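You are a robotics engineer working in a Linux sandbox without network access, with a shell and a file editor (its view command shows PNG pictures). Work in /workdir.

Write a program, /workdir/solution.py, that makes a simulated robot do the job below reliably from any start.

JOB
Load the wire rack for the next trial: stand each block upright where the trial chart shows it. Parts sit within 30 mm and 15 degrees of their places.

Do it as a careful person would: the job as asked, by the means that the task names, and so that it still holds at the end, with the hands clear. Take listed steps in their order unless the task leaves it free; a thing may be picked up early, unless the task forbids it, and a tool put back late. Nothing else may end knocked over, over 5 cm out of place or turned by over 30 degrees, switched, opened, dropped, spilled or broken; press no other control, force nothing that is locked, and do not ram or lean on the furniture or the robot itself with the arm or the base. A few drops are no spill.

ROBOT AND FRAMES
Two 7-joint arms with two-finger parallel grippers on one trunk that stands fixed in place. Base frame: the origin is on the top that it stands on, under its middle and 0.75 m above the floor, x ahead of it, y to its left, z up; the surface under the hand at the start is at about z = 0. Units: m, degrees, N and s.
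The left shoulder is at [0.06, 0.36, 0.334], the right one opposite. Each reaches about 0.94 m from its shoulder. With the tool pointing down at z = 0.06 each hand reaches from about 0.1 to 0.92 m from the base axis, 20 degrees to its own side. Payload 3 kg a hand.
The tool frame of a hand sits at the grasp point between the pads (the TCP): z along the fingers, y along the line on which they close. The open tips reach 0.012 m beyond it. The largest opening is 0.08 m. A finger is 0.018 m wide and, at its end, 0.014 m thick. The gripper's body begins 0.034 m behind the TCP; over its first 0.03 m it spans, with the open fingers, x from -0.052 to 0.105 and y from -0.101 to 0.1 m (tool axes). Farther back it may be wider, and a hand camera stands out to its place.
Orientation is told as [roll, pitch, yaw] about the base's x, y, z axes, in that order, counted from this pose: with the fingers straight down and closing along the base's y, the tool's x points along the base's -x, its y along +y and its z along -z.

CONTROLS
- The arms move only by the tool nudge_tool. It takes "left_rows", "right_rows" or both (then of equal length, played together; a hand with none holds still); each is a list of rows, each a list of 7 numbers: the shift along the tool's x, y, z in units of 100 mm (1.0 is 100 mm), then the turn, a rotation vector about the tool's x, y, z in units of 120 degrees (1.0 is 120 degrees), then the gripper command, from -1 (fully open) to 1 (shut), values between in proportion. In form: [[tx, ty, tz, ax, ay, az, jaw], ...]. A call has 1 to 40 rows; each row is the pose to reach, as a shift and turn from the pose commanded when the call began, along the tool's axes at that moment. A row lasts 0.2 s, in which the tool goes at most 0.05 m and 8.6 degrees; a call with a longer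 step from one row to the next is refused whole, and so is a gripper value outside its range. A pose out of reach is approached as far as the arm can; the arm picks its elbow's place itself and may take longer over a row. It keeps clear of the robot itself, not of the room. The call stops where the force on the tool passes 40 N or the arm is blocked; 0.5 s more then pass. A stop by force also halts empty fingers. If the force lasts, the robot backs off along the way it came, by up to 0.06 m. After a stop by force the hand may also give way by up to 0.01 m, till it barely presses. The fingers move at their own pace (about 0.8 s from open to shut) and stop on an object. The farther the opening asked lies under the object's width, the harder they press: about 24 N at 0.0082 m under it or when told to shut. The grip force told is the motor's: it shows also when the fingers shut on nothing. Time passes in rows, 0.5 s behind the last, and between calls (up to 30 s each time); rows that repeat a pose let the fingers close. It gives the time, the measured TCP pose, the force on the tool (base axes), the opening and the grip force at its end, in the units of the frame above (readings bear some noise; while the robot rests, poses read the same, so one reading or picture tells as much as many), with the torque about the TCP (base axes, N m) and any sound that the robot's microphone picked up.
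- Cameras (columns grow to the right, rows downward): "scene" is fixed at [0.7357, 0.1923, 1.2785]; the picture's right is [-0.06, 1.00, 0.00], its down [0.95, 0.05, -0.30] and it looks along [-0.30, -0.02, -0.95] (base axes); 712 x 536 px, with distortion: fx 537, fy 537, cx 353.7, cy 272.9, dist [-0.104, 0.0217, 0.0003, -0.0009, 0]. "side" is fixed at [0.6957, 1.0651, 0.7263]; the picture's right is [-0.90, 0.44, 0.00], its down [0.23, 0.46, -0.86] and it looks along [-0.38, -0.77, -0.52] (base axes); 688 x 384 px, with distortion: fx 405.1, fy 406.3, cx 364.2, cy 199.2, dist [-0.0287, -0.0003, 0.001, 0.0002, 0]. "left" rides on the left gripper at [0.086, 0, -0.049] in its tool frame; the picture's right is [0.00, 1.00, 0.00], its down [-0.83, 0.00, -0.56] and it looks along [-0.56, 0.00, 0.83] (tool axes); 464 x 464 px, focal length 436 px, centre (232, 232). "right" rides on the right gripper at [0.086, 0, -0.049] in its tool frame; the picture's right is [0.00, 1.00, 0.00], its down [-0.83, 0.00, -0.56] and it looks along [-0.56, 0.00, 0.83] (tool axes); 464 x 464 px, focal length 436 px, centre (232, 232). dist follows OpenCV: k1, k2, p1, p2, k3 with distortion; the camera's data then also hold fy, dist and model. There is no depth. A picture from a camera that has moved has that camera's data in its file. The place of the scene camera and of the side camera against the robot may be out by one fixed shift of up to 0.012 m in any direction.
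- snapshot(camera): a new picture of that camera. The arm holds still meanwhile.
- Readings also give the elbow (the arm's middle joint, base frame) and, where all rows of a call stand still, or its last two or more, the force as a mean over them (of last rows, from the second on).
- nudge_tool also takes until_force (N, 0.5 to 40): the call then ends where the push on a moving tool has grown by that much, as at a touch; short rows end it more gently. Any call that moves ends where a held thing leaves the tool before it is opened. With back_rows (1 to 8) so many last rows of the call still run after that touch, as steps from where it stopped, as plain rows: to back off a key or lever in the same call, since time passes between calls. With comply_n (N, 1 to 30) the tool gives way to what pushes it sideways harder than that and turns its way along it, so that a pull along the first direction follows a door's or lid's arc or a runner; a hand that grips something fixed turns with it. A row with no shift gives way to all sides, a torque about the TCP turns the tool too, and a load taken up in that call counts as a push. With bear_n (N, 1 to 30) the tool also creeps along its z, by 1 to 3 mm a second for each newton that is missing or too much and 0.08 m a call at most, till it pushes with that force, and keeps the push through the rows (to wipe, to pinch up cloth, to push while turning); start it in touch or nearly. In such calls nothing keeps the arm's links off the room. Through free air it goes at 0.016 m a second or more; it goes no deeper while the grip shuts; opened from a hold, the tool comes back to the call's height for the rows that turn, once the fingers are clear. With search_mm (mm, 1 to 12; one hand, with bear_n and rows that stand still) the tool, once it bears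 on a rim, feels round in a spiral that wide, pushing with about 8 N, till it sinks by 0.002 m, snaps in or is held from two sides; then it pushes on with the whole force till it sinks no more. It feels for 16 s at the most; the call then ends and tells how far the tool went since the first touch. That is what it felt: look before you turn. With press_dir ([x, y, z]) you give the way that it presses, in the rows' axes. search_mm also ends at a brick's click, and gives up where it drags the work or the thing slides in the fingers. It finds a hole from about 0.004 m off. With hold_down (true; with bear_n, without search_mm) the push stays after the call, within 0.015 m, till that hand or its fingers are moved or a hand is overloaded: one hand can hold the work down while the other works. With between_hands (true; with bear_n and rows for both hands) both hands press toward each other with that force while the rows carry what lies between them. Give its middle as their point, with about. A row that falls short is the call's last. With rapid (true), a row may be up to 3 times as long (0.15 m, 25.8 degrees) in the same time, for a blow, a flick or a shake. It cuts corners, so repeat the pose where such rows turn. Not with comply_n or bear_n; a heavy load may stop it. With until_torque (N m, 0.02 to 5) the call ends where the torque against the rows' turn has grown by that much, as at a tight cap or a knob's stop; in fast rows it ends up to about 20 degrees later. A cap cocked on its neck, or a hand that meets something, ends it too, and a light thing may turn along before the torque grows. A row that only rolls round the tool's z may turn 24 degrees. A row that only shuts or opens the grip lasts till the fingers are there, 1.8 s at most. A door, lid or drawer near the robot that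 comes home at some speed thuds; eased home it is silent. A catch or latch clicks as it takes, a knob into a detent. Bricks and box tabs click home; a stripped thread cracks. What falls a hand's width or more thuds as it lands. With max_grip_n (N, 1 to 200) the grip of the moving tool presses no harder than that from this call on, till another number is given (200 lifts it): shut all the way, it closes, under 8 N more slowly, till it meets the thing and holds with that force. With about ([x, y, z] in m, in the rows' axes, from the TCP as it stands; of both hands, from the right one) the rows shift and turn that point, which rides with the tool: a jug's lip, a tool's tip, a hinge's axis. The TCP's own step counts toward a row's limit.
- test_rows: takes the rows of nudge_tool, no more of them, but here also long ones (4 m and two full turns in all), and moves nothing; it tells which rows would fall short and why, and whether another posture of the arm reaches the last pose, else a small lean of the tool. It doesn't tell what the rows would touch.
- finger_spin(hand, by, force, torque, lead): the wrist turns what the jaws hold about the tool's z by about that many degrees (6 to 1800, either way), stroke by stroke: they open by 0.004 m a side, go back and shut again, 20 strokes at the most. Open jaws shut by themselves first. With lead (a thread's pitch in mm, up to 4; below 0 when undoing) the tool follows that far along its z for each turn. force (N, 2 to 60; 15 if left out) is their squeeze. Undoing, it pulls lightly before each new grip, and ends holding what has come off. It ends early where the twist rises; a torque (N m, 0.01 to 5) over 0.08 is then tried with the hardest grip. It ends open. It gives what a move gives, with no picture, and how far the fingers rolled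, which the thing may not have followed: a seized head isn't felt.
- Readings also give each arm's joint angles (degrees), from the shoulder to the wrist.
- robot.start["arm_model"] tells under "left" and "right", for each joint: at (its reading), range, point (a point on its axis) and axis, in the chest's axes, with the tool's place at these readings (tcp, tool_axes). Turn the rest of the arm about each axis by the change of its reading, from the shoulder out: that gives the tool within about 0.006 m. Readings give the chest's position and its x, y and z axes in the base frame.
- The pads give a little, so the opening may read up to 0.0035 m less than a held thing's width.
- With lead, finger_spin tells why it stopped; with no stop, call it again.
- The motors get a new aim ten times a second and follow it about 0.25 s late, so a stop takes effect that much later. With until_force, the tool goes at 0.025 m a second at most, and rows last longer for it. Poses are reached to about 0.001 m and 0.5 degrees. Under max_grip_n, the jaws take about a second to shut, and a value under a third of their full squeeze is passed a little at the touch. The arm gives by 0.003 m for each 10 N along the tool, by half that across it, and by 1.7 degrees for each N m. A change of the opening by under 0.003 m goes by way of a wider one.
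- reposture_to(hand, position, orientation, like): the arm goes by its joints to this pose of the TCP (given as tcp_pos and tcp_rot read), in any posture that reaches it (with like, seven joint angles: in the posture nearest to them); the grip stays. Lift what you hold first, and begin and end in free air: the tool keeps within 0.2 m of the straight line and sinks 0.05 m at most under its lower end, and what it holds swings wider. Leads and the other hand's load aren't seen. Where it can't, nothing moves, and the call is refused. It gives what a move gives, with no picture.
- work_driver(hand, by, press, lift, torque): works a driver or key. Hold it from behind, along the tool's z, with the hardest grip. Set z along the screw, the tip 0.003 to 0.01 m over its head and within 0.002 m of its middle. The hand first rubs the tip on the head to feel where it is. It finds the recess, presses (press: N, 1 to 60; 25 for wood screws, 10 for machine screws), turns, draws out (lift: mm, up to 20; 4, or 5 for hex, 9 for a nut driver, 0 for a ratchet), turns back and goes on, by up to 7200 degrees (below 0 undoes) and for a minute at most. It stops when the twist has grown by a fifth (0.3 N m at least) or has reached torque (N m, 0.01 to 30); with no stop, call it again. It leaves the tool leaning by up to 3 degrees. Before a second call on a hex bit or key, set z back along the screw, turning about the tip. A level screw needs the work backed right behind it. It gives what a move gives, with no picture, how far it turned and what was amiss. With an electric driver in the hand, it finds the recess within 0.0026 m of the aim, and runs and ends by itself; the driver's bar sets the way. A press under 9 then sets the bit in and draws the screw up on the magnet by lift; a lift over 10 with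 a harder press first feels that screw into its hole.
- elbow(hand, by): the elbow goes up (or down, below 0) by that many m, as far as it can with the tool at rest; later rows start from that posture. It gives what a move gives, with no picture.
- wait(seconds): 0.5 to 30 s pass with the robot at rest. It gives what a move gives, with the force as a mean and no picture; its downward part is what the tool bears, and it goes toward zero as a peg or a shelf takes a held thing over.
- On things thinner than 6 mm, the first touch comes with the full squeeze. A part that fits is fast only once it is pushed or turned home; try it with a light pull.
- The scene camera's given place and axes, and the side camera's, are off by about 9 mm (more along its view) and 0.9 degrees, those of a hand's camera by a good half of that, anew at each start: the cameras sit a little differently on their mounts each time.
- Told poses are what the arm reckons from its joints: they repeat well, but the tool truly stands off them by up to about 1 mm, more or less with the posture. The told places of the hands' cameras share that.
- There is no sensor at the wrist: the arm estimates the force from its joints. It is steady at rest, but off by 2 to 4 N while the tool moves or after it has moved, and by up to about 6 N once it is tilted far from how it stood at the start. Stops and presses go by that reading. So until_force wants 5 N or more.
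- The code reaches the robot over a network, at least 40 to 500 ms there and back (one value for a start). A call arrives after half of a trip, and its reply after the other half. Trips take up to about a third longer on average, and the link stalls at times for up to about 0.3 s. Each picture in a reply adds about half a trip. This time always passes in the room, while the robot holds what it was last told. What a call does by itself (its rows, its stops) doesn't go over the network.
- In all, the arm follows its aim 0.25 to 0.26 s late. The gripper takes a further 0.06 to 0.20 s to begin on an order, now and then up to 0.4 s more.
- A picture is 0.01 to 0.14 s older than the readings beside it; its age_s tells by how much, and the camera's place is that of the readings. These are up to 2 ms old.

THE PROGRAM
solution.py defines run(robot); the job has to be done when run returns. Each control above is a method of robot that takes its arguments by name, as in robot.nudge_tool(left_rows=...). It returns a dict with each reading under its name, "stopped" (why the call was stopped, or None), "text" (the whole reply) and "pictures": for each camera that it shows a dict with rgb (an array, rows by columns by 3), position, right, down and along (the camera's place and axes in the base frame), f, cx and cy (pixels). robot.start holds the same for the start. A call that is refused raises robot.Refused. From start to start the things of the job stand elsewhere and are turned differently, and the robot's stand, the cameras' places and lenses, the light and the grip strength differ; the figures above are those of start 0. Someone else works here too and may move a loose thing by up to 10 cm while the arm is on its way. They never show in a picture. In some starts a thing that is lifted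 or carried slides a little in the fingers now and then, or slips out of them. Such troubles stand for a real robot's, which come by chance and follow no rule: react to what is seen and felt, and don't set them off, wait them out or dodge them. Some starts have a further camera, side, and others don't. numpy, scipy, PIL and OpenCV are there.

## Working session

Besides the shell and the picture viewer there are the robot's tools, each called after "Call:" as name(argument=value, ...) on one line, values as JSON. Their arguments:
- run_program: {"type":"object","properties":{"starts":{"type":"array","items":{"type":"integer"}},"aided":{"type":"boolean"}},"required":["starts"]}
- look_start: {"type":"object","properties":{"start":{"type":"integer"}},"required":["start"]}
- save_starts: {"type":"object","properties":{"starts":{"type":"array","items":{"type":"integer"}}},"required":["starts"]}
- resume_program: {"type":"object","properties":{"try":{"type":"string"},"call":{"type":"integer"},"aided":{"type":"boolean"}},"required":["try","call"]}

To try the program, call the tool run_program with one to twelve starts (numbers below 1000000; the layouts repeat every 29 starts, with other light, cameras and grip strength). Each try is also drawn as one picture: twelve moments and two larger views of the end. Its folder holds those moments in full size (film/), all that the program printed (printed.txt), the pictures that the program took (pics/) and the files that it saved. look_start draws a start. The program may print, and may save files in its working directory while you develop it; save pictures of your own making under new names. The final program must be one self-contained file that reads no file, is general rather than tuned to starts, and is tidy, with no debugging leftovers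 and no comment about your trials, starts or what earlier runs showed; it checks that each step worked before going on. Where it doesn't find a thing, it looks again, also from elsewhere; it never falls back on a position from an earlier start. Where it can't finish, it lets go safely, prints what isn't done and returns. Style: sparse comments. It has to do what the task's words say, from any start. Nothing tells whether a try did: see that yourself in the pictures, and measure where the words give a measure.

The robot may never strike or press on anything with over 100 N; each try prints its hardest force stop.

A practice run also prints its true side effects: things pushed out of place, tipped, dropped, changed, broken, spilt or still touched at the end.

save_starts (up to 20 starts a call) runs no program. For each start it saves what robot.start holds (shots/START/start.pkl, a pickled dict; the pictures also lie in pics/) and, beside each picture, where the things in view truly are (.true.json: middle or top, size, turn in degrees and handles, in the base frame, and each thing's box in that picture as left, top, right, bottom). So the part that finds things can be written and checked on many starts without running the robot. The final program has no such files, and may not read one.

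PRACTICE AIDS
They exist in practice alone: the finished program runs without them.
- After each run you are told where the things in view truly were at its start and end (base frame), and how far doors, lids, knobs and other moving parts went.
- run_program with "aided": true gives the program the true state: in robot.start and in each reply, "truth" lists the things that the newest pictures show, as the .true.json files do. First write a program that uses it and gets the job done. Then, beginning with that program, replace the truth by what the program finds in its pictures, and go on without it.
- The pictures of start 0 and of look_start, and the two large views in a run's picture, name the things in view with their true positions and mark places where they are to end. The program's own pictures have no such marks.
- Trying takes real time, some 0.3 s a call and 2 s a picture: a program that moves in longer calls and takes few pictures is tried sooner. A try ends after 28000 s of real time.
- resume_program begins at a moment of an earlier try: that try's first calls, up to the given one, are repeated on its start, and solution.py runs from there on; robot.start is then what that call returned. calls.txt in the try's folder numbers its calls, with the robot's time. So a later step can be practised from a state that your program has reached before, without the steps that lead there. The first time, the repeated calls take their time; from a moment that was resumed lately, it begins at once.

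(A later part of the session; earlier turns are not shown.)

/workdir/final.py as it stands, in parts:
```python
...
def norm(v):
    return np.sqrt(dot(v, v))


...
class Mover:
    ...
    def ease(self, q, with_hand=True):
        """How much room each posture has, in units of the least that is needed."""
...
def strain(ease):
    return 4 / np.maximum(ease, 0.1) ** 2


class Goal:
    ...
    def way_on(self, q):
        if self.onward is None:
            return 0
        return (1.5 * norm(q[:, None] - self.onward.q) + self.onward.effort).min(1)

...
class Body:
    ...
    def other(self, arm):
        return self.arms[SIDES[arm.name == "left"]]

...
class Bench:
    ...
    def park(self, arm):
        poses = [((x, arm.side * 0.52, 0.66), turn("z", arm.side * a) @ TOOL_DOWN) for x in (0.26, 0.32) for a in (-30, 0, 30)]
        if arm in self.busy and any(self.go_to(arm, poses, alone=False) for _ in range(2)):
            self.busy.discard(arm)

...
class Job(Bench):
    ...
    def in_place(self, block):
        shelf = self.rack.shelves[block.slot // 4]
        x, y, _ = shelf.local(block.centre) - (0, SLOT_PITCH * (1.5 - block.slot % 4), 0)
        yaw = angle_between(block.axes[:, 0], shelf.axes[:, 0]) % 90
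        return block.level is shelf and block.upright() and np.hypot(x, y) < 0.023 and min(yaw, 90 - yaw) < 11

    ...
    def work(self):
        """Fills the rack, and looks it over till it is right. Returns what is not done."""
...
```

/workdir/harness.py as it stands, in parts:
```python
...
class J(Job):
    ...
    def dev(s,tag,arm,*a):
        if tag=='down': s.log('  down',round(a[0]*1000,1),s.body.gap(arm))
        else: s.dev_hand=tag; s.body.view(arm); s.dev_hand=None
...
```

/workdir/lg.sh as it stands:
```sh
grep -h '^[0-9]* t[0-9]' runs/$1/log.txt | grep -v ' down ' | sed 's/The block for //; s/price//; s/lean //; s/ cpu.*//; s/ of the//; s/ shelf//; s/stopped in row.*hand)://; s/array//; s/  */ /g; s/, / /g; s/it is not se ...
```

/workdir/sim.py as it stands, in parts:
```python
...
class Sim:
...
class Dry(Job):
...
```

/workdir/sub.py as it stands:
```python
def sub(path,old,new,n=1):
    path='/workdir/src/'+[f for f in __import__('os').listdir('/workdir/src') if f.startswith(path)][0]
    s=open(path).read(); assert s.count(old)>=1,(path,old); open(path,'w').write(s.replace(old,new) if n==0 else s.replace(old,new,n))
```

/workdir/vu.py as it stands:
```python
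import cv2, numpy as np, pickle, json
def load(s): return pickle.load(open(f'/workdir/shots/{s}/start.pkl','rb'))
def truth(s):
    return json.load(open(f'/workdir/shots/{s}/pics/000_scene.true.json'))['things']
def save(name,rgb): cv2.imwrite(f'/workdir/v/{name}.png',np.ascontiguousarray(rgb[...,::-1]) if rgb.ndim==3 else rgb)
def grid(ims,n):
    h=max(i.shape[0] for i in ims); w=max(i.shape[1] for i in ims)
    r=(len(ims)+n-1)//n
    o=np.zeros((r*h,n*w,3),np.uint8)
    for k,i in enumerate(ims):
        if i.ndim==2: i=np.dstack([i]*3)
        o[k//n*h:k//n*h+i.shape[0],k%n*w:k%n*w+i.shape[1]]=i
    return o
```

```bash
cd /workdir; cat > t74.py <<'E'
from sim import *
import dev; dev.refine=lambda *a,**k:None
old=dev.route; cases=[]
def route(m,q,g,*a):
    t=time.time(); r=old(m,q,g,*a)
    if r is None:
        t1=time.time(); n=len(g.tree); keep=list(g.tree); r2=old(m,q,g,90); g.tree=keep
        d=norm(g.q-q); i=d.argmin()
        print('  fail',traceback.extract_stack()[-2].name,m.arm.name,'load' if m.load else 'empty',len(g.q),n,f'{t1-t:.1f}s ease {m.ease(q[None])[0]:.1f} long:',r2 is not None,f'{time.time()-t1:.1f}s',np.degrees(q).round(),np.degrees(g.q[i]).round(),flush=True)
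    return r
dev.route=route
for n in map(int,sys.argv[1:]):
    t=time.time(); r=Sim(n); j=Dry(r); j.n=n; j.work()
    print(n,round(j.rack.centre[1],2),sum(j.in_place(b) for b in j.blocks),f'cpu {time.time()-t:.0f}',' '.join(j.out),flush=True)
E
export OMP_NUM_THREADS=1; (timeout 560 python t74.py 11 14 5 11 > o0.txt & timeout 560 python t74.py 14 11 4 9 > o1.txt; wait); cat o0.txt o1.txt
```

```text
  fail step left load 1 185 1.5s ease 4.2 long: True 3.0s [  80.  -38.  -34. -164.  -28.  110.  175.] [  24.  -33.  -42. -163.  147.  191.  185.]
  fail step left load 1 210 1.4s ease 4.9 long: True 4.0s [  81.  -39.  -30. -157.  -21.  101.  180.] [  12.  -10.  -46. -159.  139.  170.  199.]
  fail step left load 1 227 1.3s ease 4.6 long: True 1.0s [  79.  -40.  -30. -163.  -27.  109.  170.] [  23.  -46.  -52. -162.  127.  201.  197.]
  fail step left load 1 523 1.3s ease 2.6 long: True 1.1s [  -4.  -44.   31. -168.   27.  114.  185.] [  23.  -46.  -52. -162.  127.  201.  197.]
11 0.4 12 cpu 63 7l57! 0l0 1l25 2l0 4l57 5l57 6l57 8l57 9l57 3l57* 3l0 11l57 10r0* 10r57 R
  fail step right empty 291 726 1.9s ease 5.8 long: False 6.8s [ -19.  -34.   -7. -101.   -4.   67.  -56.] [  53.   41.   29.  -77.  -20.  113. -104.]
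  fail step left load 86 664 1.1s ease 5.8 long: False 4.4s [  88.  -10.  -29. -138.  -21.  118.  134.] [  68.   37. -127. -151.   33.   96.  176.]
  fail step right empty 459 860 2.9s ease 5.8 long: True 7.0s [ -19.  -34.   -7. -101.   -4.   67.  -56.] [ 49.  26.  28. -96. -17. 114. -33.]
  fail step left empty 26 1306 3.0s ease 4.5 long: True 0.6s [100. -46. -29. -99. -24.  59.  95.] [ 101.   62. -126. -165.   43.   93.  160.]
  fail step right empty 324 785 2.8s ease 5.8 long: False 18.1s [ -19.  -34.   -7. -101.   -4.   67.  -56.] [  57.   43.   29.  -71.  -21.  109. -100.]
14 0.4 12 cpu 136 7l57! 0l25 3l0 2l0 4l57 6r57 11l57 9l57 5l57 9l57* 8l0* 8l57 9l57 1r57* 1l0 10l25* 10r57 R
  fail step left empty 254 903 2.1s ease 1.6 long: True 1.8s [  76.  -12. -110. -141.  150.  203.  199.] [  89.  -40.  -38. -162.  -23.  129.  131.]
  fail step left load 1 255 2.1s ease 4.9 long: True 3.3s [  38.  -38.   30. -162.    6.  126.   94.] [  -9.  -20.  -31. -160.  144.  179.  197.]
  fail step left empty 237 900 1.5s ease 1.6 long: True 6.3s [  76.  -12. -110. -141.  150.  203.  199.] [  83.  -48.  -42. -162.  -25.  101.   27.]
  fail step left load 1 206 2.0s ease 5.8 long: True 2.4s [  62.  -28.  -15. -156.  -12.  127.  114.] [   5.  -17.  -41. -156.  142.  176.  197.]
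  fail step left load 7 172 1.9s ease 5.8 long: True 1.4s [  66.  -26.   -8. -158.   -5.  132.  125.] [  40.  -34.  -76. -163.  130.  183.  176.]
  fail step left load 1 163 2.1s ease 4.9 long: True 5.9s [  59.  -33.   -4. -162.  -12.  127.  111.] [  10.  -13.  -45. -162.  139.  161.  194.]
  fail step left load 1 201 1.4s ease 5.1 long: False 6.3s [  89.  -42.  -45. -162.  -35.  124.  123.] [  16.  -33.  -39. -158.  144.  203.  194.]
  fail step left load 1 194 2.0s ease 4.9 long: True 1.0s [  89.  -44.  -50. -162.  -34.  126.  119.] [  30.  -38.  -29. -167.  148.  202.  197.]
5 0.3 12 cpu 152 7l57! 0l0 3l0 1l0 2l0 6l57 11l57 4l0* 4l57 5l25* 5l57 8l0* 8l53 9l0* 9r57 10l57 R
  fail travel left load 169 2626 6.6s ease 2.8 long: True 7.7s [ -31.  -49.   61. -162.   10.  123.  125.] [  31.  -34.   31. -164.  -44.  134.  111.]
  fail travel left load 169 4408 7.7s ease 2.8 long: True 1.6s [ -31.  -49.   61. -162.   10.  123.  125.] [  31.  -34.   31. -164.  -44.  134.  111.]
The block for place 1 of the bottom shelf: no way found
  fail step right load 125 721 2.5s ease 5.8 long: False 12.7s [  79.   -2.   -9. -139.    9.  141.  -63.] [  67.   19.    1. -109.    3.  124. -149.]
11 0.4 12 cpu 97 7l57! 0l0 1l25 2l0 4l57 5l57 6l57 8l57 R 8l57 11l57 9l57 3l57* 3l0 10l25* 10r53 R
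  fail step left load 1 326 1.7s ease 4.4 long: True 1.5s [  24.  -46.   31. -163.   13.  108.  139.] [  22.  -30.  -53. -160.  131.  180.  194.]
  fail step left load 4 248 1.0s ease 5.2 long: True 2.1s [  56.  -36.   -8. -161.   -7.  107.  175.] [  36.  -22.  -58. -155.  138.  193.  197.]
  fail travel left load 1 1101 3.6s ease 2.8 long: False 18.8s [  37.  -65.  -47. -125.  106.  196.  189.] [  26.  -52.  -56. -162.  118.  200.  199.]
  fail travel left load 1 1983 5.5s ease 2.8 long: False 20.0s [  37.  -65.  -47. -125.  106.  196.  189.] [  26.  -52.  -56. -162.  118.  200.  199.]
The block for place 4 of the bottom shelf: no way found
  fail step left load 1 191 1.0s ease 3.7 long: True 1.1s [  28.  -30.   11. -164.   12.  109.  187.] [  24.  -17.  -46. -158.  143.  184.  197.]
  fail step left load 25 425 1.2s ease 1.6 long: True 2.5s [ 154.   66. -105. -143.   60.  105.   40.] [  14.  -53.  -63. -167.  -28.  133.  -69.]
  fail step right empty 213 574 2.7s ease 5.8 long: True 2.5s [ -21.  -34.   -6. -101.   -3.   67.    3.] [ 60.  47.  19. -61. -16. 111.  17.]
14 0.4 12 cpu 144 7l57! 0l25 3l0 2l0 4l57 6r57 9l57 5l57 11l53 R 11l57 1l57* 1l0 9l57* 8l0* 8l57 9l57 10l0* 10l0* 10r57 R
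  fail step left load 1 302 1.7s ease 4.2 long: False 8.1s [ -75.   37.  139. -163.  -34.  102.  174.] [  15.   -9.  -52. -156.  150.  171.  191.]
  fail step left load 2 302 1.9s ease 4.2 long: False 6.6s [ -80.   34.  132. -156.  -29.  101.  184.] [  16.  -30.  -54. -164.  122.  174.  198.]
  fail step left load 1 182 1.7s ease 4.0 long: False 6.1s [ -77.   36.  137. -158.  -27.   98.  185.] [  52.  -33.  -50. -158.  140.  203.  195.]
11 0.4 12 cpu 84 7l57! 0l0 1l25 2l0 4l57 5l57 6l57 8l57 9l57 3l55* 3l0 11l53 10r25* 10r57 R
  fail step right empty 2 654 2.9s ease 2.4 long: False 34.6s [-139.   48.  150.  -98.  -26.   58.  -25.] [ 50.  60.  48. -60. -39. 116. -10.]
  fail step right load 4 376 2.4s ease 2.4 long: False 8.3s [ 35.  50.  46. -83. -40. 144.   3.] [  98.   30.  -31. -101.  -33.  150.   79.]
  fail step right empty 21 1197 5.9s ease 2.4 long: False 42.5s [-139.   48.  150.  -98.  -26.   58.  -25.] [ 34.  60.  62. -73. -50. 124.  -5.]
  fail step left load 8 164 2.2s ease 5.8 long: True 1.9s [  12.  -27.   24. -155.   22.  131.  101.] [  35.  -36.  -65. -165.  129.  178.  182.]
  fail step right empty 174 1072 4.8s ease 2.4 long: False 16.3s [-139.   48.  150.  -98.  -26.   58.  -25.] [-85. -61. 124. -56.  56. 103. -58.]
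  fail step right empty 275 564 1.6s ease 2.4 long: False 7.6s [-139.   48.  150.  -98.  -26.   58.  -25.] [-78. -56. 124. -61.  42.  95. -31.]
  fail step left load 5 84 1.6s ease 5.8 long: True 3.2s [  85.  -35.  -40. -153.  -37.  106.  150.] [  42.  -31.  -66. -157.  141.  189.  178.]
  fail step left load 2 197 1.9s ease 2.8 long: True 2.5s [  88.  -73.  -64. -163.  -56.  103.  131.] [  11.  -21.  -49. -163.  145.  163.  184.]
  fail step left load 11 118 1.6s ease 3.2 long: True 1.4s [  87.  -73.  -58. -166.  -52.  104.  143.] [  53.  -44.  -84. -151.  132.  202.  166.]
  fail step right empty 142 454 2.3s ease 2.4 long: True 1.4s [-139.   48.  150.  -98.  -26.   58.  -25.] [ 31.  72.  80. -66. -73.  97.  39.]
  fail step left empty 1 1062 2.7s ease 5.3 long: True 0.9s [  86.  -41.  -26. -100.  -19.   63.   87.] [ -70.   55.  125. -163.  -57.   95.  155.]
  fail step right empty 163 442 1.9s ease 2.4 long: True 3.0s [-139.   48.  150.  -98.  -26.   58.  -25.] [ 17.  58.  74. -89. -62. 122.  15.]
  fail step right empty 203 422 2.0s ease 2.4 long: True 1.0s [-139.   48.  150.  -98.  -26.   58.  -25.] [ 18.  79.  88. -87. -89. 104.  36.]
  fail step right load 116 367 1.9s ease 2.6 long: True 4.4s [ 40.  60.  58. -62. -48. 100.  32.] [ 70.  58.   1. -57.  -3. 117.  58.]
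  fail step left load 38 228 1.7s ease 5.5 long: True 2.7s [  63.    6.  -26. -125.   -1.  122.  160.] [  49.  -33.  -85. -149.  117.  191.  197.]
  fail step left load 38 500 1.7s ease 5.8 long: True 3.6s [  67.  -16.  -25. -146.  -13.  129.  122.] [  49.  -33.  -85. -149.  117.  191.  197.]
```

```bash
cd /workdir; python - <<'E'
from sub import sub
sub('e_','''        return strain(ease) + self.costs[which] + low_elbow + self.way_on(q)
''','''        return strain(ease) + self.costs[which] + low_elbow + 10 / max(len(self.q), 1) + self.way_on(q)
''')
sub('e_','def route(mover, q, goal, laps=30, width=64):','def route(mover, q, goal, laps=70, width=64):')
sub('g_','''        if goal:
            if alone:
                self.park(self.body.other(arm))''','''        if goal:
            goal.effort += 1.5 * np.maximum(abs(goal.q[:, 2]) - np.pi / 2, 0)  # an upper arm rolled right over is slow to undo
            if alone:
                self.park(self.body.other(arm))''')
E
sed -i 's/r2=old(m,q,g,90)/r2=None/' t74.py
export OMP_NUM_THREADS=1; (timeout 560 python t74.py 11 14 5 11 > o0.txt & timeout 560 python t74.py 14 11 4 9 > o1.txt; wait); cat o0.txt o1.txt | cut -c1-190
```

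```text
  fail step right empty 120 3006 6.8s ease 5.8 long: False 0.0s [  70.    6.   -2. -130.    3.  137.  -59.] [  -2.   59.   90. -116.  -60.  100.   36.]
  fail step right empty 213 3801 6.4s ease 2.9 long: False 0.0s [  69.   11.   -7. -119.    2.  130.  -16.] [   3.   49.   76. -102.  -47.  105.   42.]
11 0.4 12 cpu 83 7l57! 0l0 1l25 2l0 4l57 5l57 6l57 8l57 11l57 9l57 3l57* 3l0 10r25* 10r0* 10r0* 10r57 R
  fail step right empty 318 1045 6.9s ease 2.8 long: False 0.0s [ 58. -56. -31. -97. -34.  51. -14.] [  62.   35.   16.  -85.  -10.  119. -109.]
14 0.4 12 cpu 96 7l57! 0l25 3l0 2l0 4l57 6r57 11l57 9l57 5l57 10l0* 10r57 1r57* 1l0 9l57* 8l0* 8l57 9l57 R
  fail step right empty 176 1020 4.3s ease 5.5 long: False 0.0s [  19.  -40.  -24. -100.  -17.   63.   22.] [ 67.  35.  -0. -78.   2. 108.  16.]
5 0.3 12 cpu 106 7l57! 0l0 3l0 1l0 2l0 6l57 11l57 10l61 5l57 4l0* 4l57 8l0* 8l53 9l0* 9r25* 9r57 R
  fail step right empty 120 3265 6.4s ease 5.8 long: False 0.0s [  69.   15.   -4. -117.   -1.  131.  -62.] [ -15.   65.  100. -124.  -60.   92.   39.]
11 0.4 12 cpu 73 7l57! 0l0 1l25 2l0 4l57 5l57 6l57 8l61 11l53 9l57 3l55* 3l0 10r25* 10r0* 10r53 R
  fail step right empty 261 1838 10.4s ease 5.8 long: False 0.0s [ -50.  -34.   10. -101.    6.   67.   -9.] [  48.   49.   45.  -69.  -34.  105. -101.]
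14 0.4 12 cpu 98 7l57! 0l25 3l0 2l0 4l57 6r57 11l53 9l57 5l57 10l25* 10r53 1r57* 1l0 9l57* 8l0* 8l57 9l57 R
  fail step right empty 114 3518 7.3s ease 5.1 long: False 0.0s [  76.   21.  -11. -106.    5.  126.  -59.] [ 19.  59.  76. -87. -55.  95.  28.]
  fail step right empty 120 3559 6.5s ease 3.4 long: False 0.0s [  65.   41.    2.  -71.   -2.  111. -139.] [ 11.  60.  82. -91. -58.  93.  27.]
  fail step right load 95 2007 10.6s ease 4.4 long: False 0.0s [  85.   22.  -20. -109.   10.  129.   17.] [ 80.  51. -24. -63.  20. 110.  70.]
  fail step right empty 120 3179 6.3s ease 3.4 long: False 0.0s [  65.   41.    2.  -71.   -2.  111. -139.] [  8.  61.  83. -97. -61.  97.  25.]
  fail step right load 164 1754 11.3s ease 2.3 long: False 0.0s [  88.   22.  -21. -106.    9.  126.   25.] [ 92.  24. -20. -99.   9. 121.  39.]
  fail step right empty 120 3287 5.9s ease 3.4 long: False 0.0s [  65.   41.    2.  -71.   -2.  111. -139.] [  6.  62.  82. -96. -60.  95.  27.]
  fail step right load 61 1166 7.8s ease 4.9 long: False 0.0s [  83.   17.  -18. -110.    7.  127.    1.] [ 87.  47. -29. -66.  22. 108.  71.]
  fail step right empty 119 3283 6.2s ease 3.4 long: False 0.0s [  65.   41.    2.  -71.   -2.  111. -139.] [ 19.  63.  79. -87. -60.  93.  25.]
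  fail step right empty 156 3274 5.5s ease 3.7 long: False 0.0s [  86.   21.  -24. -102.   10.  121.   25.] [ 31.  65.  77. -68. -59.  88.  41.]
11 0.4 12 cpu 165 7l57! 0l0 1l25 2l0 4l57 5l57 6l57 8l61 11l57 9l53 3l57* 3l0 10r0* 10r0* R R R 10r0* 10r0* 10r57 R
  fail step left load 128 1269 5.5s ease 5.8 long: False 0.0s [ -53.   41.  109. -150.  -43.  120.   51.] [-154.   60.  122. -137.  -41.  113.  -18.]
4 0.2 12 cpu 134 7r57! 0l0 3l25 1l0 4l57 5l57 8r57 10l53 2l25* 2l0 6l0* 9l0* 6l57 9r57 10r57*! 11r25* 11l57 10l57 R
9 0.0 12 cpu 75 7r57! 0l0 3l25 1l0 4l53 2l25 9l57 5l57 10r57 6r25* 6l57 8l53 11r53 R
```

```bash
cd /workdir; cp harness.py solution.py; df -h /workdir | tail -1; du -sh runs
```

```text
/dev/vda        252G  3.8G   78G   5% /
2.2G	runs
```

Call:
run_program(starts=[44,62,65,68,69,74,75,76], aided=true)

```text
start 44: the program did not end by itself; ended at 390 s after 143 calls; force stops 0; side effects: none; picture: runs/015_start44/film.png
truly, at the start (base frame, m): block middle [0.116, 0.047, 0.052], turned 37.0 degrees; block middle [0.242, 0.353, 0.052], turned 177.0 degrees; block middle [0.306, -0.158, 0.052], turned 50.0 degrees; block middle [0.498, 0.52, 0.052], turned 90.0 degrees; block middle [0.313, -0.022, 0.05], turned -177.0 degrees; block middle [0.153, 0.448, 0.054], turned 53.0 degrees; block middle [0.35, 0.365, 0.053], turned 7.0 degrees; block middle [0.519, 0.35, 0.265], turned 8.0 degrees; block middle [0.183, -0.093, 0.052], turned 145.0 degrees; block middle [0.263, 0.598, 0.05], turned 117.0 degrees; block middle [0.376, 0.283, 0.051], turned 31.0 degrees; block middle [0.337, 0.191, 0.052], turned -175.0 degrees; trial chart middle [0.59, -0.278, 0.124], turned -137.0 degrees; wire basket rack middle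 [0.523, 0.201, 0.24], turned 1.0 degrees
truly, at the end (base frame, m): block middle [0.116, 0.047, 0.052], turned 37.0 degrees; block middle [0.242, 0.353, 0.052], turned 177.0 degrees; block middle [0.306, -0.158, 0.052], turned 50.0 degrees; block middle [0.498, 0.52, 0.052], turned 90.0 degrees; block middle [0.313, -0.022, 0.05], turned -177.0 degrees; block middle [0.153, 0.448, 0.054], turned 53.0 degrees; block middle [0.35, 0.365, 0.053], turned 7.0 degrees; block middle [0.519, 0.35, 0.265], turned 8.0 degrees; block middle [0.183, -0.093, 0.052], turned 145.0 degrees; block middle [0.263, 0.598, 0.05], turned 117.0 degrees; block middle [0.376, 0.283, 0.051], turned 31.0 degrees; block middle [0.337, 0.191, 0.052], turned -175.0 degrees; wire basket rack middle [0.523, 0.201, 0.24], turned 1.0 degrees; table monitor screen middle [0.762, 0.257, 0.329], turned to 0.1 degrees (shut -12.0, open 4.0)
truly, parts that move: depth camera head turns from -27 (shut) to 10 (open) degrees: 0.3 at the start, 0.3 to 0.3 on the way, 0.3 at the end; table monitor screen turns from -12 (shut) to 4 (open) degrees: 0.1 at the start, 0.1 to 0.1 on the way, 0.1 at the end; back monitor screen turns from -12 (shut) to 4 (open) degrees: 0 at the start, 0 to 0 on the way, 0 at the end

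start 62: the program ran to its end; ended at 1256 s after 449 calls; force stops 0; side effects: none; picture: runs/015_start62/film.png
truly, at the start (base frame, m): block middle [0.134, -0.068, 0.052], turned -131.0 degrees; block middle [0.38, 0.337, 0.052], turned -16.0 degrees; block middle [0.189, -0.253, 0.052], turned 10.0 degrees; block middle [0.554, 0.521, 0.052], turned -94.0 degrees; block middle [0.114, 0.079, 0.05], turned 99.0 degrees; block middle [0.255, 0.589, 0.053], turned 179.0 degrees; block middle [0.519, 0.35, 0.265], turned 8.0 degrees; block middle [0.373, -0.075, 0.052], turned 110.0 degrees; block middle [0.355, 0.554, 0.05], turned 157.0 degrees; block middle [0.212, 0.289, 0.051], turned -178.0 degrees; block middle [0.368, 0.196, 0.052], turned 91.0 degrees; wire basket rack middle [0.523, 0.201, 0.24], turned 1.0 degrees; table monitor screen middle [0.762, 0.257, 0.329], turned to 0.1 degrees (shut -12.0, open 4.0)
truly, at the end (base frame, m): block middle [0.534, 0.349, 0.469], turned 0.0 degrees; block middle [0.535, 0.249, 0.469], turned 1.0 degrees; block middle [0.536, 0.15, 0.469], turned 91.0 degrees; block middle [0.537, 0.05, 0.469], turned 1.0 degrees; block middle [0.521, 0.34, 0.261], turned -85.0 degrees; block middle [0.519, 0.247, 0.265], turned -90.0 degrees; block middle [0.524, 0.152, 0.263], turned 0.0 degrees; block middle [0.524, 0.058, 0.265], turned -3.0 degrees; block middle [0.508, 0.341, 0.057], turned 6.0 degrees; block middle [0.499, 0.247, 0.056], turned -84.0 degrees; block middle [0.51, 0.152, 0.056], turned 1.0 degrees; block middle [0.511, 0.058, 0.058], turned -4.0 degrees
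truly, parts that move: table monitor screen turns from -12 (shut) to 4 (open) degrees: 0.1 at the start, 0.1 to 0.1 on the way, 0.1 at the end; depth camera head turns from -27 (shut) to 10 (open) degrees: 0.3 at the start, 0.3 to 0.3 on the way, 0.3 at the end; back monitor screen turns from -12 (shut) to 4 (open) degrees: 0 at the start, 0 to 0 on the way, 0 at the end; table monitor power key slides from 0 (shut) to 2 (open) mm: -0 at the start, -0 to -0 on the way, -0 at the end
undone [] moves 15 mishaps 1 cpu 181

start 65: the program ran to its end; ended at 1798 s after 686 calls; force stops 0; side effects: none; picture: runs/015_start65/film.png
truly, at the start (base frame, m): block middle [0.357, -0.121, 0.052], turned -171.0 degrees; block middle [0.174, 0.083, 0.052], turned 168.0 degrees; block middle [0.332, -0.556, 0.052], turned -2.0 degrees; block middle [0.451, 0.383, 0.052], turned -146.0 degrees; block middle [0.235, -0.163, 0.05], turned -171.0 degrees; block middle [0.204, 0.385, 0.054], turned 9.0 degrees; block middle [0.263, 0.003, 0.053], turned -116.0 degrees; block middle [0.519, 0.15, 0.265], turned 8.0 degrees; block middle [0.219, -0.41, 0.052], turned 111.0 degrees; block middle [0.337, 0.406, 0.05], turned -178.0 degrees; block middle [0.291, 0.221, 0.051], turned -133.0 degrees; block middle [0.315, -0.263, 0.052], turned -74.0 degrees; wire basket rack middle [0.523, 0.001, 0.24], turned 1.0 degrees; depth camera head middle [0.359, 0.756, 0.536], turned to 0.3 degrees (shut -27.0, open 10.0); depth camera middle [0.359, 0.764, 0.475], turned -1.0 degrees; table monitor screen middle [0.762, 0.057, 0.329], turned to 0.1 degrees (shut -12.0, open 4.0)
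truly, at the end (base frame, m): block middle [0.529, 0.152, 0.469], turned 91.0 degrees; block middle [0.534, 0.05, 0.469], turned 91.0 degrees; block middle [0.534, -0.049, 0.469], turned 1.0 degrees; block middle [0.537, -0.15, 0.469], turned -89.0 degrees; block middle [0.516, 0.144, 0.261], turned -84.0 degrees; block middle [0.518, 0.05, 0.265], turned -179.0 degrees; block middle [0.519, -0.045, 0.264], turned -89.0 degrees; block middle [0.522, -0.139, 0.265], turned -4.0 degrees; block middle [0.503, 0.143, 0.058], turned 6.0 degrees; block middle [0.502, 0.048, 0.056], turned 2.0 degrees; block middle [0.506, -0.045, 0.057], turned -88.0 degrees; block middle [0.508, -0.139, 0.058], turned -3.0 degrees; depth camera head middle [0.359, 0.756, 0.536], turned to 0.3 degrees (shut -27.0, open 10.0); depth camera middle [0.359, 0.764, 0.475], turned -1.0 degrees; back monitor screen middle [0.316, 0.773, 0.307], turned to 0.0 degrees (shut -12.0, open 4.0)
truly, parts that move: depth camera head turns from -27 (shut) to 10 (open) degrees: 0.3 at the start, 0.3 to 0.3 on the way, 0.3 at the end; table monitor screen turns from -12 (shut) to 4 (open) degrees: 0.1 at the start, 0.1 to 0.1 on the way, 0.1 at the end; back monitor screen turns from -12 (shut) to 4 (open) degrees: 0 at the start, 0 to 0 on the way, 0 at the end; table monitor power key slides from 0 (shut) to 2 (open) mm: -0 at the start, -0 to -0 on the way, -0 at the end
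undone [] moves 19 mishaps 3 cpu 272

start 68: the program ran to its end; ended at 1546 s after 596 calls; force stops 0; side effects: none; picture: runs/015_start68/film.png
truly, at the start (base frame, m): block middle [0.248, 0.037, 0.052], turned -90.0 degrees; block middle [0.178, 0.217, 0.052], turned 98.0 degrees; block middle [0.313, -0.168, 0.052], turned -147.0 degrees; block middle [0.491, 0.592, 0.052], turned 7.0 degrees; block middle [0.142, -0.111, 0.05], turned 55.0 degrees; block middle [0.232, 0.357, 0.054], turned -19.0 degrees; block middle [0.384, 0.506, 0.053], turned 73.0 degrees; block middle [0.519, 0.35, 0.265], turned 8.0 degrees; block middle [0.156, -0.242, 0.052], turned 54.0 degrees; block middle [0.366, 0.387, 0.05], turned -117.0 degrees; block middle [0.36, 0.283, 0.051], turned -114.0 degrees; block middle [0.363, 0.048, 0.052], turned -73.0 degrees; wire basket rack middle [0.523, 0.201, 0.24], turned 1.0 degrees; table monitor screen middle [0.762, 0.257, 0.329], turned to 0.1 degrees (shut -12.0, open 4.0)
truly, at the end (base frame, m): block middle [0.533, 0.35, 0.469], turned 1.0 degrees; block middle [0.535, 0.249, 0.469], turned 1.0 degrees; block middle [0.536, 0.15, 0.469], turned 1.0 degrees; block middle [0.539, 0.05, 0.469], turned 1.0 degrees; block middle [0.511, 0.335, 0.261], turned 90.0 degrees; block middle [0.524, 0.246, 0.264], turned -89.0 degrees; block middle [0.523, 0.152, 0.263], turned 91.0 degrees; block middle [0.525, 0.058, 0.265], turned -3.0 degrees; block middle [0.509, 0.336, 0.057], turned 1.0 degrees; block middle [0.5, 0.245, 0.056], turned -90.0 degrees; block middle [0.5, 0.152, 0.057], turned 91.0 degrees; block middle [0.5, 0.062, 0.059], turned 1.0 degrees
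truly, parts that move: table monitor screen turns from -12 (shut) to 4 (open) degrees: 0.1 at the start, 0.1 to 0.1 on the way, 0.1 at the end; depth camera head turns from -27 (shut) to 10 (open) degrees: 0.3 at the start, 0.3 to 0.3 on the way, 0.3 at the end; back monitor screen turns from -12 (shut) to 4 (open) degrees: 0 at the start, 0 to 0 on the way, 0 at the end; table monitor power key slides from 0 (shut) to 2 (open) mm: -0 at the start, -0 to -0 on the way, -0 at the end
undone [] moves 18 mishaps 1 cpu 255

start 69: the program ran to its end; ended at 1416 s after 565 calls; force stops 0; side effects: none; picture: runs/015_start69/film.png
truly, at the start (base frame, m): block middle [0.318, 0.195, 0.052], turned -121.0 degrees; block middle [0.179, 0.557, 0.052], turned -57.0 degrees; block middle [0.248, 0.067, 0.052], turned 31.0 degrees; block middle [0.547, 0.714, 0.052], turned -48.0 degrees; block middle [0.214, -0.095, 0.05], turned 135.0 degrees; block middle [0.342, 0.55, 0.054], turned -166.0 degrees; block middle [0.173, 0.712, 0.053], turned -83.0 degrees; block middle [0.519, 0.55, 0.265], turned 8.0 degrees; block middle [0.294, 0.33, 0.052], turned 81.0 degrees; block middle [0.393, 0.739, 0.05], turned 32.0 degrees; block middle [0.169, 0.191, 0.051], turned -50.0 degrees; block middle [0.178, 0.464, 0.052], turned 74.0 degrees; wire basket rack middle [0.523, 0.401, 0.24], turned 1.0 degrees
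truly, at the end (base frame, m): block middle [0.534, 0.551, 0.469], turned -89.0 degrees; block middle [0.536, 0.452, 0.469], turned 91.0 degrees; block middle [0.536, 0.351, 0.469], turned 92.0 degrees; block middle [0.537, 0.251, 0.469], turned 1.0 degrees; block middle [0.519, 0.542, 0.261], turned -85.0 degrees; block middle [0.522, 0.449, 0.264], turned -90.0 degrees; block middle [0.516, 0.353, 0.264], turned -6.0 degrees; block middle [0.523, 0.264, 0.265], turned 1.0 degrees; block middle [0.507, 0.542, 0.058], turned 5.0 degrees; block middle [0.503, 0.447, 0.056], turned 86.0 degrees; block middle [0.504, 0.353, 0.057], turned -92.0 degrees; block middle [0.501, 0.264, 0.059], turned -179.0 degrees
truly, parts that move: back monitor screen turns from -12 (shut) to 4 (open) degrees: 0 at the start, 0 to 0 on the way, 0 at the end; table monitor screen turns from -12 (shut) to 4 (open) degrees: 0.1 at the start, 0.1 to 0.1 on the way, 0.1 at the end; table monitor power key slides from 0 (shut) to 2 (open) mm: -0 at the start, -0 to -0 on the way, -0 at the end; depth camera head turns from -27 (shut) to 10 (open) degrees: 0.3 at the start, 0.3 to 0.3 on the way, 0.3 at the end
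undone [] moves 17 mishaps 1 cpu 234

start 74: the program ran to its end; ended at 1162 s after 434 calls; force stops 0; side effects: none; picture: runs/015_start74/film.png
truly, at the start (base frame, m): block middle [0.221, -0.02, 0.052], turned -11.0 degrees; block middle [0.377, 0.237, 0.052], turned 124.0 degrees; block middle [0.279, -0.223, 0.052], turned -39.0 degrees; block middle [0.523, 0.309, 0.052], turned 24.0 degrees; block middle [0.282, -0.469, 0.05], turned 119.0 degrees; block middle [0.229, 0.357, 0.054], turned -65.0 degrees; block middle [0.215, 0.242, 0.053], turned 61.0 degrees; block middle [0.519, 0.15, 0.265], turned 8.0 degrees; block middle [0.173, -0.279, 0.052], turned -151.0 degrees; block middle [0.433, 0.403, 0.05], turned -148.0 degrees; block middle [0.35, 0.057, 0.051], turned -10.0 degrees; block middle [0.376, -0.072, 0.052], turned 131.0 degrees; depth camera head middle [0.359, 0.756, 0.536], turned to 0.3 degrees (shut -27.0, open 10.0); depth camera middle [0.359, 0.764, 0.475], turned -1.0 degrees; wire basket rack middle [0.523, 0.001, 0.24], turned 1.0 degrees; back monitor screen middle [0.316, 0.773, 0.307], turned to 0.0 degrees (shut -12.0, open 4.0)
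truly, at the end (base frame, m): block middle [0.533, 0.151, 0.469], turned -90.0 degrees; block middle [0.536, 0.05, 0.469], turned 90.0 degrees; block middle [0.534, -0.048, 0.469], turned 1.0 degrees; block middle [0.536, -0.149, 0.469], turned 91.0 degrees; block middle [0.52, 0.143, 0.261], turned 7.0 degrees; block middle [0.52, 0.048, 0.264], turned 91.0 degrees; block middle [0.523, -0.046, 0.263], turned 1.0 degrees; block middle [0.523, -0.14, 0.265], turned -4.0 degrees; block middle [0.509, 0.143, 0.057], turned 5.0 degrees; block middle [0.507, 0.049, 0.056], turned -89.0 degrees; block middle [0.509, -0.046, 0.057], turned -89.0 degrees; block middle [0.511, -0.14, 0.058], turned 175.0 degrees; depth camera head middle [0.359, 0.756, 0.536], turned to 0.3 degrees (shut -27.0, open 10.0); depth camera middle [0.359, 0.764, 0.475], turned -1.0 degrees; back monitor screen middle [0.316, 0.773, 0.307], turned to 0.0 degrees (shut -12.0, open 4.0)
truly, parts that move: depth camera head turns from -27 (shut) to 10 (open) degrees: 0.3 at the start, 0.3 to 0.3 on the way, 0.3 at the end; back monitor screen turns from -12 (shut) to 4 (open) degrees: 0 at the start, 0 to 0 on the way, 0 at the end; table monitor screen turns from -12 (shut) to 4 (open) degrees: 0.1 at the start, 0.1 to 0.1 on the way, 0.1 at the end; table monitor power key slides from 0 (shut) to 2 (open) mm: -0 at the start, -0 to -0 on the way, -0 at the end
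undone [] moves 13 mishaps 0 cpu 170

start 75: the program ran to its end; ended at 1481 s after 613 calls; force stops 0; side effects: none; picture: runs/015_start75/film.png
truly, at the start (base frame, m): block middle [0.327, 0.084, 0.052], turned 75.0 degrees; block middle [0.199, 0.443, 0.052], turned 140.0 degrees; block middle [0.386, 0.18, 0.052], turned -132.0 degrees; block middle [0.491, 0.73, 0.052], turned -46.0 degrees; block middle [0.309, -0.109, 0.05], turned 31.0 degrees; block middle [0.107, 0.729, 0.054], turned 2.0 degrees; block middle [0.229, 0.79, 0.053], turned 157.0 degrees; block middle [0.519, 0.55, 0.265], turned 8.0 degrees; block middle [0.386, 0.421, 0.052], turned 92.0 degrees; block middle [0.171, 0.64, 0.05], turned 96.0 degrees; block middle [0.281, 0.537, 0.051], turned -164.0 degrees; block middle [0.135, 0.074, 0.052], turned -41.0 degrees; wire basket rack middle [0.523, 0.401, 0.24], turned 1.0 degrees
truly, at the end (base frame, m): block middle [0.535, 0.55, 0.469], turned -89.0 degrees; block middle [0.534, 0.45, 0.469], turned 1.0 degrees; block middle [0.535, 0.35, 0.469], turned -90.0 degrees; block middle [0.536, 0.249, 0.469], turned 1.0 degrees; block middle [0.523, 0.541, 0.261], turned -84.0 degrees; block middle [0.522, 0.447, 0.264], turned 1.0 degrees; block middle [0.514, 0.353, 0.264], turned -94.0 degrees; block middle [0.523, 0.262, 0.265], turned 1.0 degrees; block middle [0.507, 0.541, 0.058], turned 6.0 degrees; block middle [0.507, 0.447, 0.056], turned 91.0 degrees; block middle [0.509, 0.352, 0.057], turned 90.0 degrees; block middle [0.513, 0.256, 0.058], turned 175.0 degrees
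truly, parts that move: table monitor screen turns from -12 (shut) to 4 (open) degrees: 0.1 at the start, 0.1 to 0.1 on the way, 0.1 at the end; back monitor screen turns from -12 (shut) to 4 (open) degrees: 0 at the start, 0 to 0 on the way, 0 at the end; depth camera head turns from -27 (shut) to 10 (open) degrees: 0.3 at the start, 0.3 to 0.3 on the way, 0.3 at the end; table monitor power key slides from 0 (shut) to 2 (open) mm: -0 at the start, -0 to -0 on the way, -0 at the end
undone [] moves 15 mishaps 3 cpu 220

start 76: the program ran to its end; ended at 2527 s after 911 calls; force stops 0; side effects: none; picture: runs/015_start76/film.png
truly, at the start (base frame, m): block middle [0.272, -0.181, 0.052], turned -6.0 degrees; block middle [0.194, 0.401, 0.052], turned 82.0 degrees; block middle [0.143, -0.161, 0.052], turned 36.0 degrees; block middle [0.522, 0.537, 0.052], turned -126.0 degrees; block middle [0.225, -0.375, 0.05], turned -24.0 degrees; block middle [0.34, 0.448, 0.054], turned 163.0 degrees; block middle [0.302, 0.639, 0.053], turned 8.0 degrees; block middle [0.519, 0.35, 0.265], turned 8.0 degrees; block middle [0.357, 0.154, 0.052], turned -162.0 degrees; block middle [0.415, 0.601, 0.05], turned -66.0 degrees; block middle [0.303, 0.289, 0.051], turned 87.0 degrees; block middle [0.208, -0.008, 0.052], turned -119.0 degrees; wire basket rack middle [0.523, 0.201, 0.24], turned 1.0 degrees; table monitor screen middle [0.762, 0.257, 0.329], turned to 0.1 degrees (shut -12.0, open 4.0)
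truly, at the end (base frame, m): block middle [0.535, 0.352, 0.469], turned 90.0 degrees; block middle [0.533, 0.251, 0.469], turned 91.0 degrees; block middle [0.538, 0.152, 0.469], turned 91.0 degrees; block middle [0.538, 0.051, 0.469], turned 1.0 degrees; block middle [0.52, 0.342, 0.261], turned 96.0 degrees; block middle [0.519, 0.247, 0.265], turned -180.0 degrees; block middle [0.522, 0.154, 0.263], turned 1.0 degrees; block middle [0.522, 0.06, 0.265], turned -4.0 degrees; block middle [0.496, 0.338, 0.058], turned -89.0 degrees; block middle [0.498, 0.249, 0.056], turned 6.0 degrees; block middle [0.508, 0.154, 0.057], turned -89.0 degrees; block middle [0.508, 0.06, 0.058], turned 86.0 degrees
truly, parts that move: table monitor screen turns from -12 (shut) to 4 (open) degrees: 0.1 at the start, 0.1 to 0.1 on the way, 0.1 at the end; depth camera head turns from -27 (shut) to 10 (open) degrees: 0.3 at the start, 0.3 to 0.3 on the way, 0.3 at the end; back monitor screen turns from -12 (shut) to 4 (open) degrees: 0 at the start, 0 to 0 on the way, 0 at the end; table monitor power key slides from 0 (shut) to 2 (open) mm: -0 at the start, -0 to -0 on the way, -0 at the end
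undone [] moves 20 mishaps 8 cpu 376
```

```bash
cd /workdir; cat runs/015_start44/printed.txt | tail; tail -5 runs/015_start44/log.txt; tail -4 runs/015_start44/calls.txt; dmesg 2>/dev/null | tail -5; free -m; ./lg.sh 015_start44; for s in 76 65 75; do echo; ./lg.sh 015_start$s; done
```

```text
131 t334 == 7l lean 61 price 1 from [0.521 0.35  0.265] cpu 76
140 378.9 s nudge_tool
141 383.0 s nudge_tool
142 386.0 s nudge_tool
143 390.2 s nudge_tool
               total        used        free      shared  buff/cache   available
Mem:            3984         353        3537          13         322        3631
Swap:              0           0           0
131 t334 == 7l 61 1 from [0.521 0.35 0.265]

102 t277 == 7l 61 1 from [0.521 0.351 0.265]
121 t326 == 0l 0 0 from [ 0.272 -0.181 0.051]
139 t369 == 3l 25 0 from [0.523 0.537 0.051]
160 t429 == 2l 0 0 from [ 0.143 -0.16 0.051]
179 t481 == 6l 57 0 from [0.303 0.639 0.049]
213 t574 !! place 3 middle: unseen
214 t576 review []
227 t606 reviewed 12 [1 4 5 8 9 10 11] [0.522 0.201 0.625]
228 t621 == 11l 61 0 from [ 0.207 -0.007 0.052]
248 t680 == 5l 0 staging 0 from [0.34 0.448 0.053]
261 t736 !! place 2 middle: it has slid in the fingers
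270 t757 review [([0.3256 0.4719 0.05 ])]
291 t804 reviewed 12 [1 4 5 8 9 10] [0.522 0.201 0.5 ]
292 t817 == 5l 57 0 from [0.316 0.559 0.053]
302 t843 !! place 2 middle: it has left the hand
303 t846 review [([0.2891 0.5705 0.05 ])]
373 t1017 reviewed 12 [1 4 5 8 9 10] [0.523 0.202 0.625]
373 t1017 == 5l 57 0 from [0.303 0.575 0.053]
392 t1071 == 1l 45 staging 0 from [0.195 0.401 0.05 ]
397 t1092 gone 1 [0.195 0.401 0.05 ]
398 t1097 !! place 2 top: unseen
399 t1098 review [([0.1947 0.4011 0.05 ])]
425 t1183 reviewed 12 [1 4 8 9 10] [0.52 0.207 0.875]
425 t1183 == 8r 25 staging 0 from [0.357 0.154 0.05 ]
444 t1257 == 9l 61 0 from [0.416 0.602 0.049]
454 t1293 !! place 2 bottom: it has left the hand
455 t1295 review [([0.4718 0.5869 0.05 ])]
515 t1453 reviewed 12 [1 4 8 9 10] [0.522 0.202 0.5 ]
516 t1467 == 10r 0 staging 0 from [0.303 0.288 0.049]
536 t1516 !! place 3 bottom: it has slid in the fingers
541 t1527 review [([0.2723 0.2033 0.05 ])]
615 t1709 reviewed 12 [1 4 8 9 10] [0.522 0.202 0.625]
615 t1709 == 8r 53 0 from [0.185 0.213 0.05 ]
639 t1784 == 10l 61 0 from [0.311 0.117 0.05 ]
660 t1842 == 1l 45 staging 0 from [0.195 0.401 0.05 ]
680 t1899 == 1l 0 0 from [0.291 0.572 0.051]
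700 t1954 == 9l 0 staging 0 from [0.439 0.612 0.049]
719 t2009 == 9l 0 staging 0 from [0.355 0.454 0.049]
740 t2073 == 9r 57 0 from [0.325 0.433 0.049]
765 t2137 == 5r 57 staging 0.5 from [0.522 0.25 0.264]
784 t2189 !! place 2 middle: unseen
785 t2191 review [([0.3483 0.2781 0.05 ])]
813 t2257 reviewed 12 [4 5] [0.521 0.201 0.25 ]
813 t2257 == 4r 45 staging 0 from [ 0.225 -0.375 0.048]
829 t2306 !! place 1 middle: unseen
830 t2308 review [([ 0.3846 -0.3576 0.05 ])]
852 t2358 reviewed 12 [4 5] [0.522 0.201 0.625]
853 t2367 == 4l 57 0 from [ 0.402 -0.359 0.049]
874 t2429 == 5r 57 0 from [0.342 0.27 0.053]
893 t2480 review
910 t2520 reviewed 12 [] [0.52 0.201 1.125]

101 t234 == 7r 57 1 from [0.518 0.15 0.265]
120 t282 == 3l 25 0 from [0.449 0.383 0.051]
141 t329 == 1r 0 0 from [0.173 0.083 0.052]
158 t375 == 2r 0 0 from [ 0.332 -0.556 0.051]
176 t432 == 6l 57 0 from [0.262 0.003 0.051]
191 t470 !! place 3 middle: it has left the hand
192 t472 review [([0.3576 0.0871 0.05 ])]
246 t598 reviewed 12 [0 4 5 6 8 9 10 11] [0.521 0. 0.625]
246 t598 == 6r 70 staging 0 from [0.309 0.077 0.026]
272 t660 == 6r 57 0 from [ 0.174 -0.571 0.051]
294 t739 == 8l 61 0 from [ 0.218 -0.41 0.051]
313 t788 !! place 1 bottom: the held thing left the tool; the commanded pose is now the me
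314 t790 review [([0.3493 0.0432 0.05 ])]
330 t821 gone 6 [ 0.52 -0.047 0.262]
379 t942 reviewed 12 [0 4 5 6 8 9 10 11] [0.521 0.001 0.625]
382 t957 == 8l 120 staging 0 from [0.398 0.147 0.027]
401 t1016 == 8r 57 staging 0 from [0.204 0.021 0.027]
422 t1072 gone 8 [0.191 0.109 0.051]
422 t1072 !! place 1 bottom: unseen
423 t1074 review [([0.1912 0.109  0.05 ])]
441 t1108 reviewed 12 [0 4 5 6 8 9 10 11] [0.52 0.002 1.25 ]
445 t1127 == 6l 120 staging 0 from [ 0.483 -0.048 0.239]
465 t1184 == 6r 57 0 from [ 0.36 -0.455 0.026]
489 t1244 == 8l 57 0 from [0.192 0.109 0.051]
511 t1304 == 0l 0 staging 0 from [ 0.356 -0.121 0.052]
529 t1367 == 0l 0 0 from [ 0.218 -0.039 0.05 ]
549 t1415 == 4r 57 0 from [ 0.234 -0.164 0.049]
568 t1473 == 11r 57 0 from [ 0.315 -0.263 0.053]
592 t1548 == 9l 57 0 from [0.336 0.406 0.05 ]
615 t1610 == 5l 57 0 from [0.203 0.385 0.054]
635 t1666 == 10r 0 staging 0 from [0.29 0.22 0.05]
654 t1709 == 10r 57 0 from [0.227 0.101 0.05 ]
675 t1768 review
685 t1792 reviewed 12 [] [0.519 0.004 1.25 ]

104 t236 == 7l 57 1 from [0.519 0.549 0.265]
124 t277 == 0l 0 0 from [0.328 0.082 0.052]
143 t319 == 3l 25 0 from [0.491 0.729 0.051]
163 t365 == 2l 25 0 from [0.386 0.178 0.052]
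186 t419 == 4l 57 0 from [ 0.311 -0.111 0.049]
208 t476 == 5l 57 0 from [0.106 0.727 0.052]
225 t525 !! place 2 middle: unseen
226 t527 review []
241 t555 reviewed 12 [1 6 8 9 10 11] [0.523 0.399 1. ]
242 t563 == 11r 57 0 from [0.135 0.071 0.052]
264 t638 == 8l 0 staging 0 from [0.386 0.419 0.052]
287 t684 !! place 1 bottom: the held thing left the tool; the commanded pose is now the me
288 t685 review [([0.3769 0.7679 0.05 ])]
354 t839 reviewed 12 [1 6 8 9 10] [0.523 0.4 0.75 ]
354 t839 == 8l 57 staging 0 from [0.279 0.817 0.027]
371 t889 == 6l 53 0 from [0.21 0.781 0.051]
391 t939 == 9l 57 0 from [0.17 0.637 0.049]
400 t960 gone 9 [0.17 0.637 0.049]
401 t963 !! place 2 bottom: unseen
402 t964 review [([0.1701 0.6372 0.05 ])]
425 t1014 gone 9 [0.17 0.637 0.049]
425 t1014 gone 8 [0.346 0.747 0.051]
468 t1118 reviewed 12 [1 8 9 10] [0.523 0.4 0.75 ]
468 t1118 == 9l 53 0 from [0.26 0.675 0.049]
487 t1171 == 10l 0 staging 0 from [0.281 0.535 0.05 ]
509 t1225 == 8l 57 0 from [0.345 0.745 0.051]
532 t1285 == 10r 57 0 from [0.332 0.176 0.05 ]
553 t1343 == 1l 45 staging 0 from [0.2 0.441 0.052]
576 t1393 == 1l 0 0 from [0.344 0.525 0.051]
596 t1441 review
612 t1475 reviewed 12 [] [0.522 0.4 0.625]
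```

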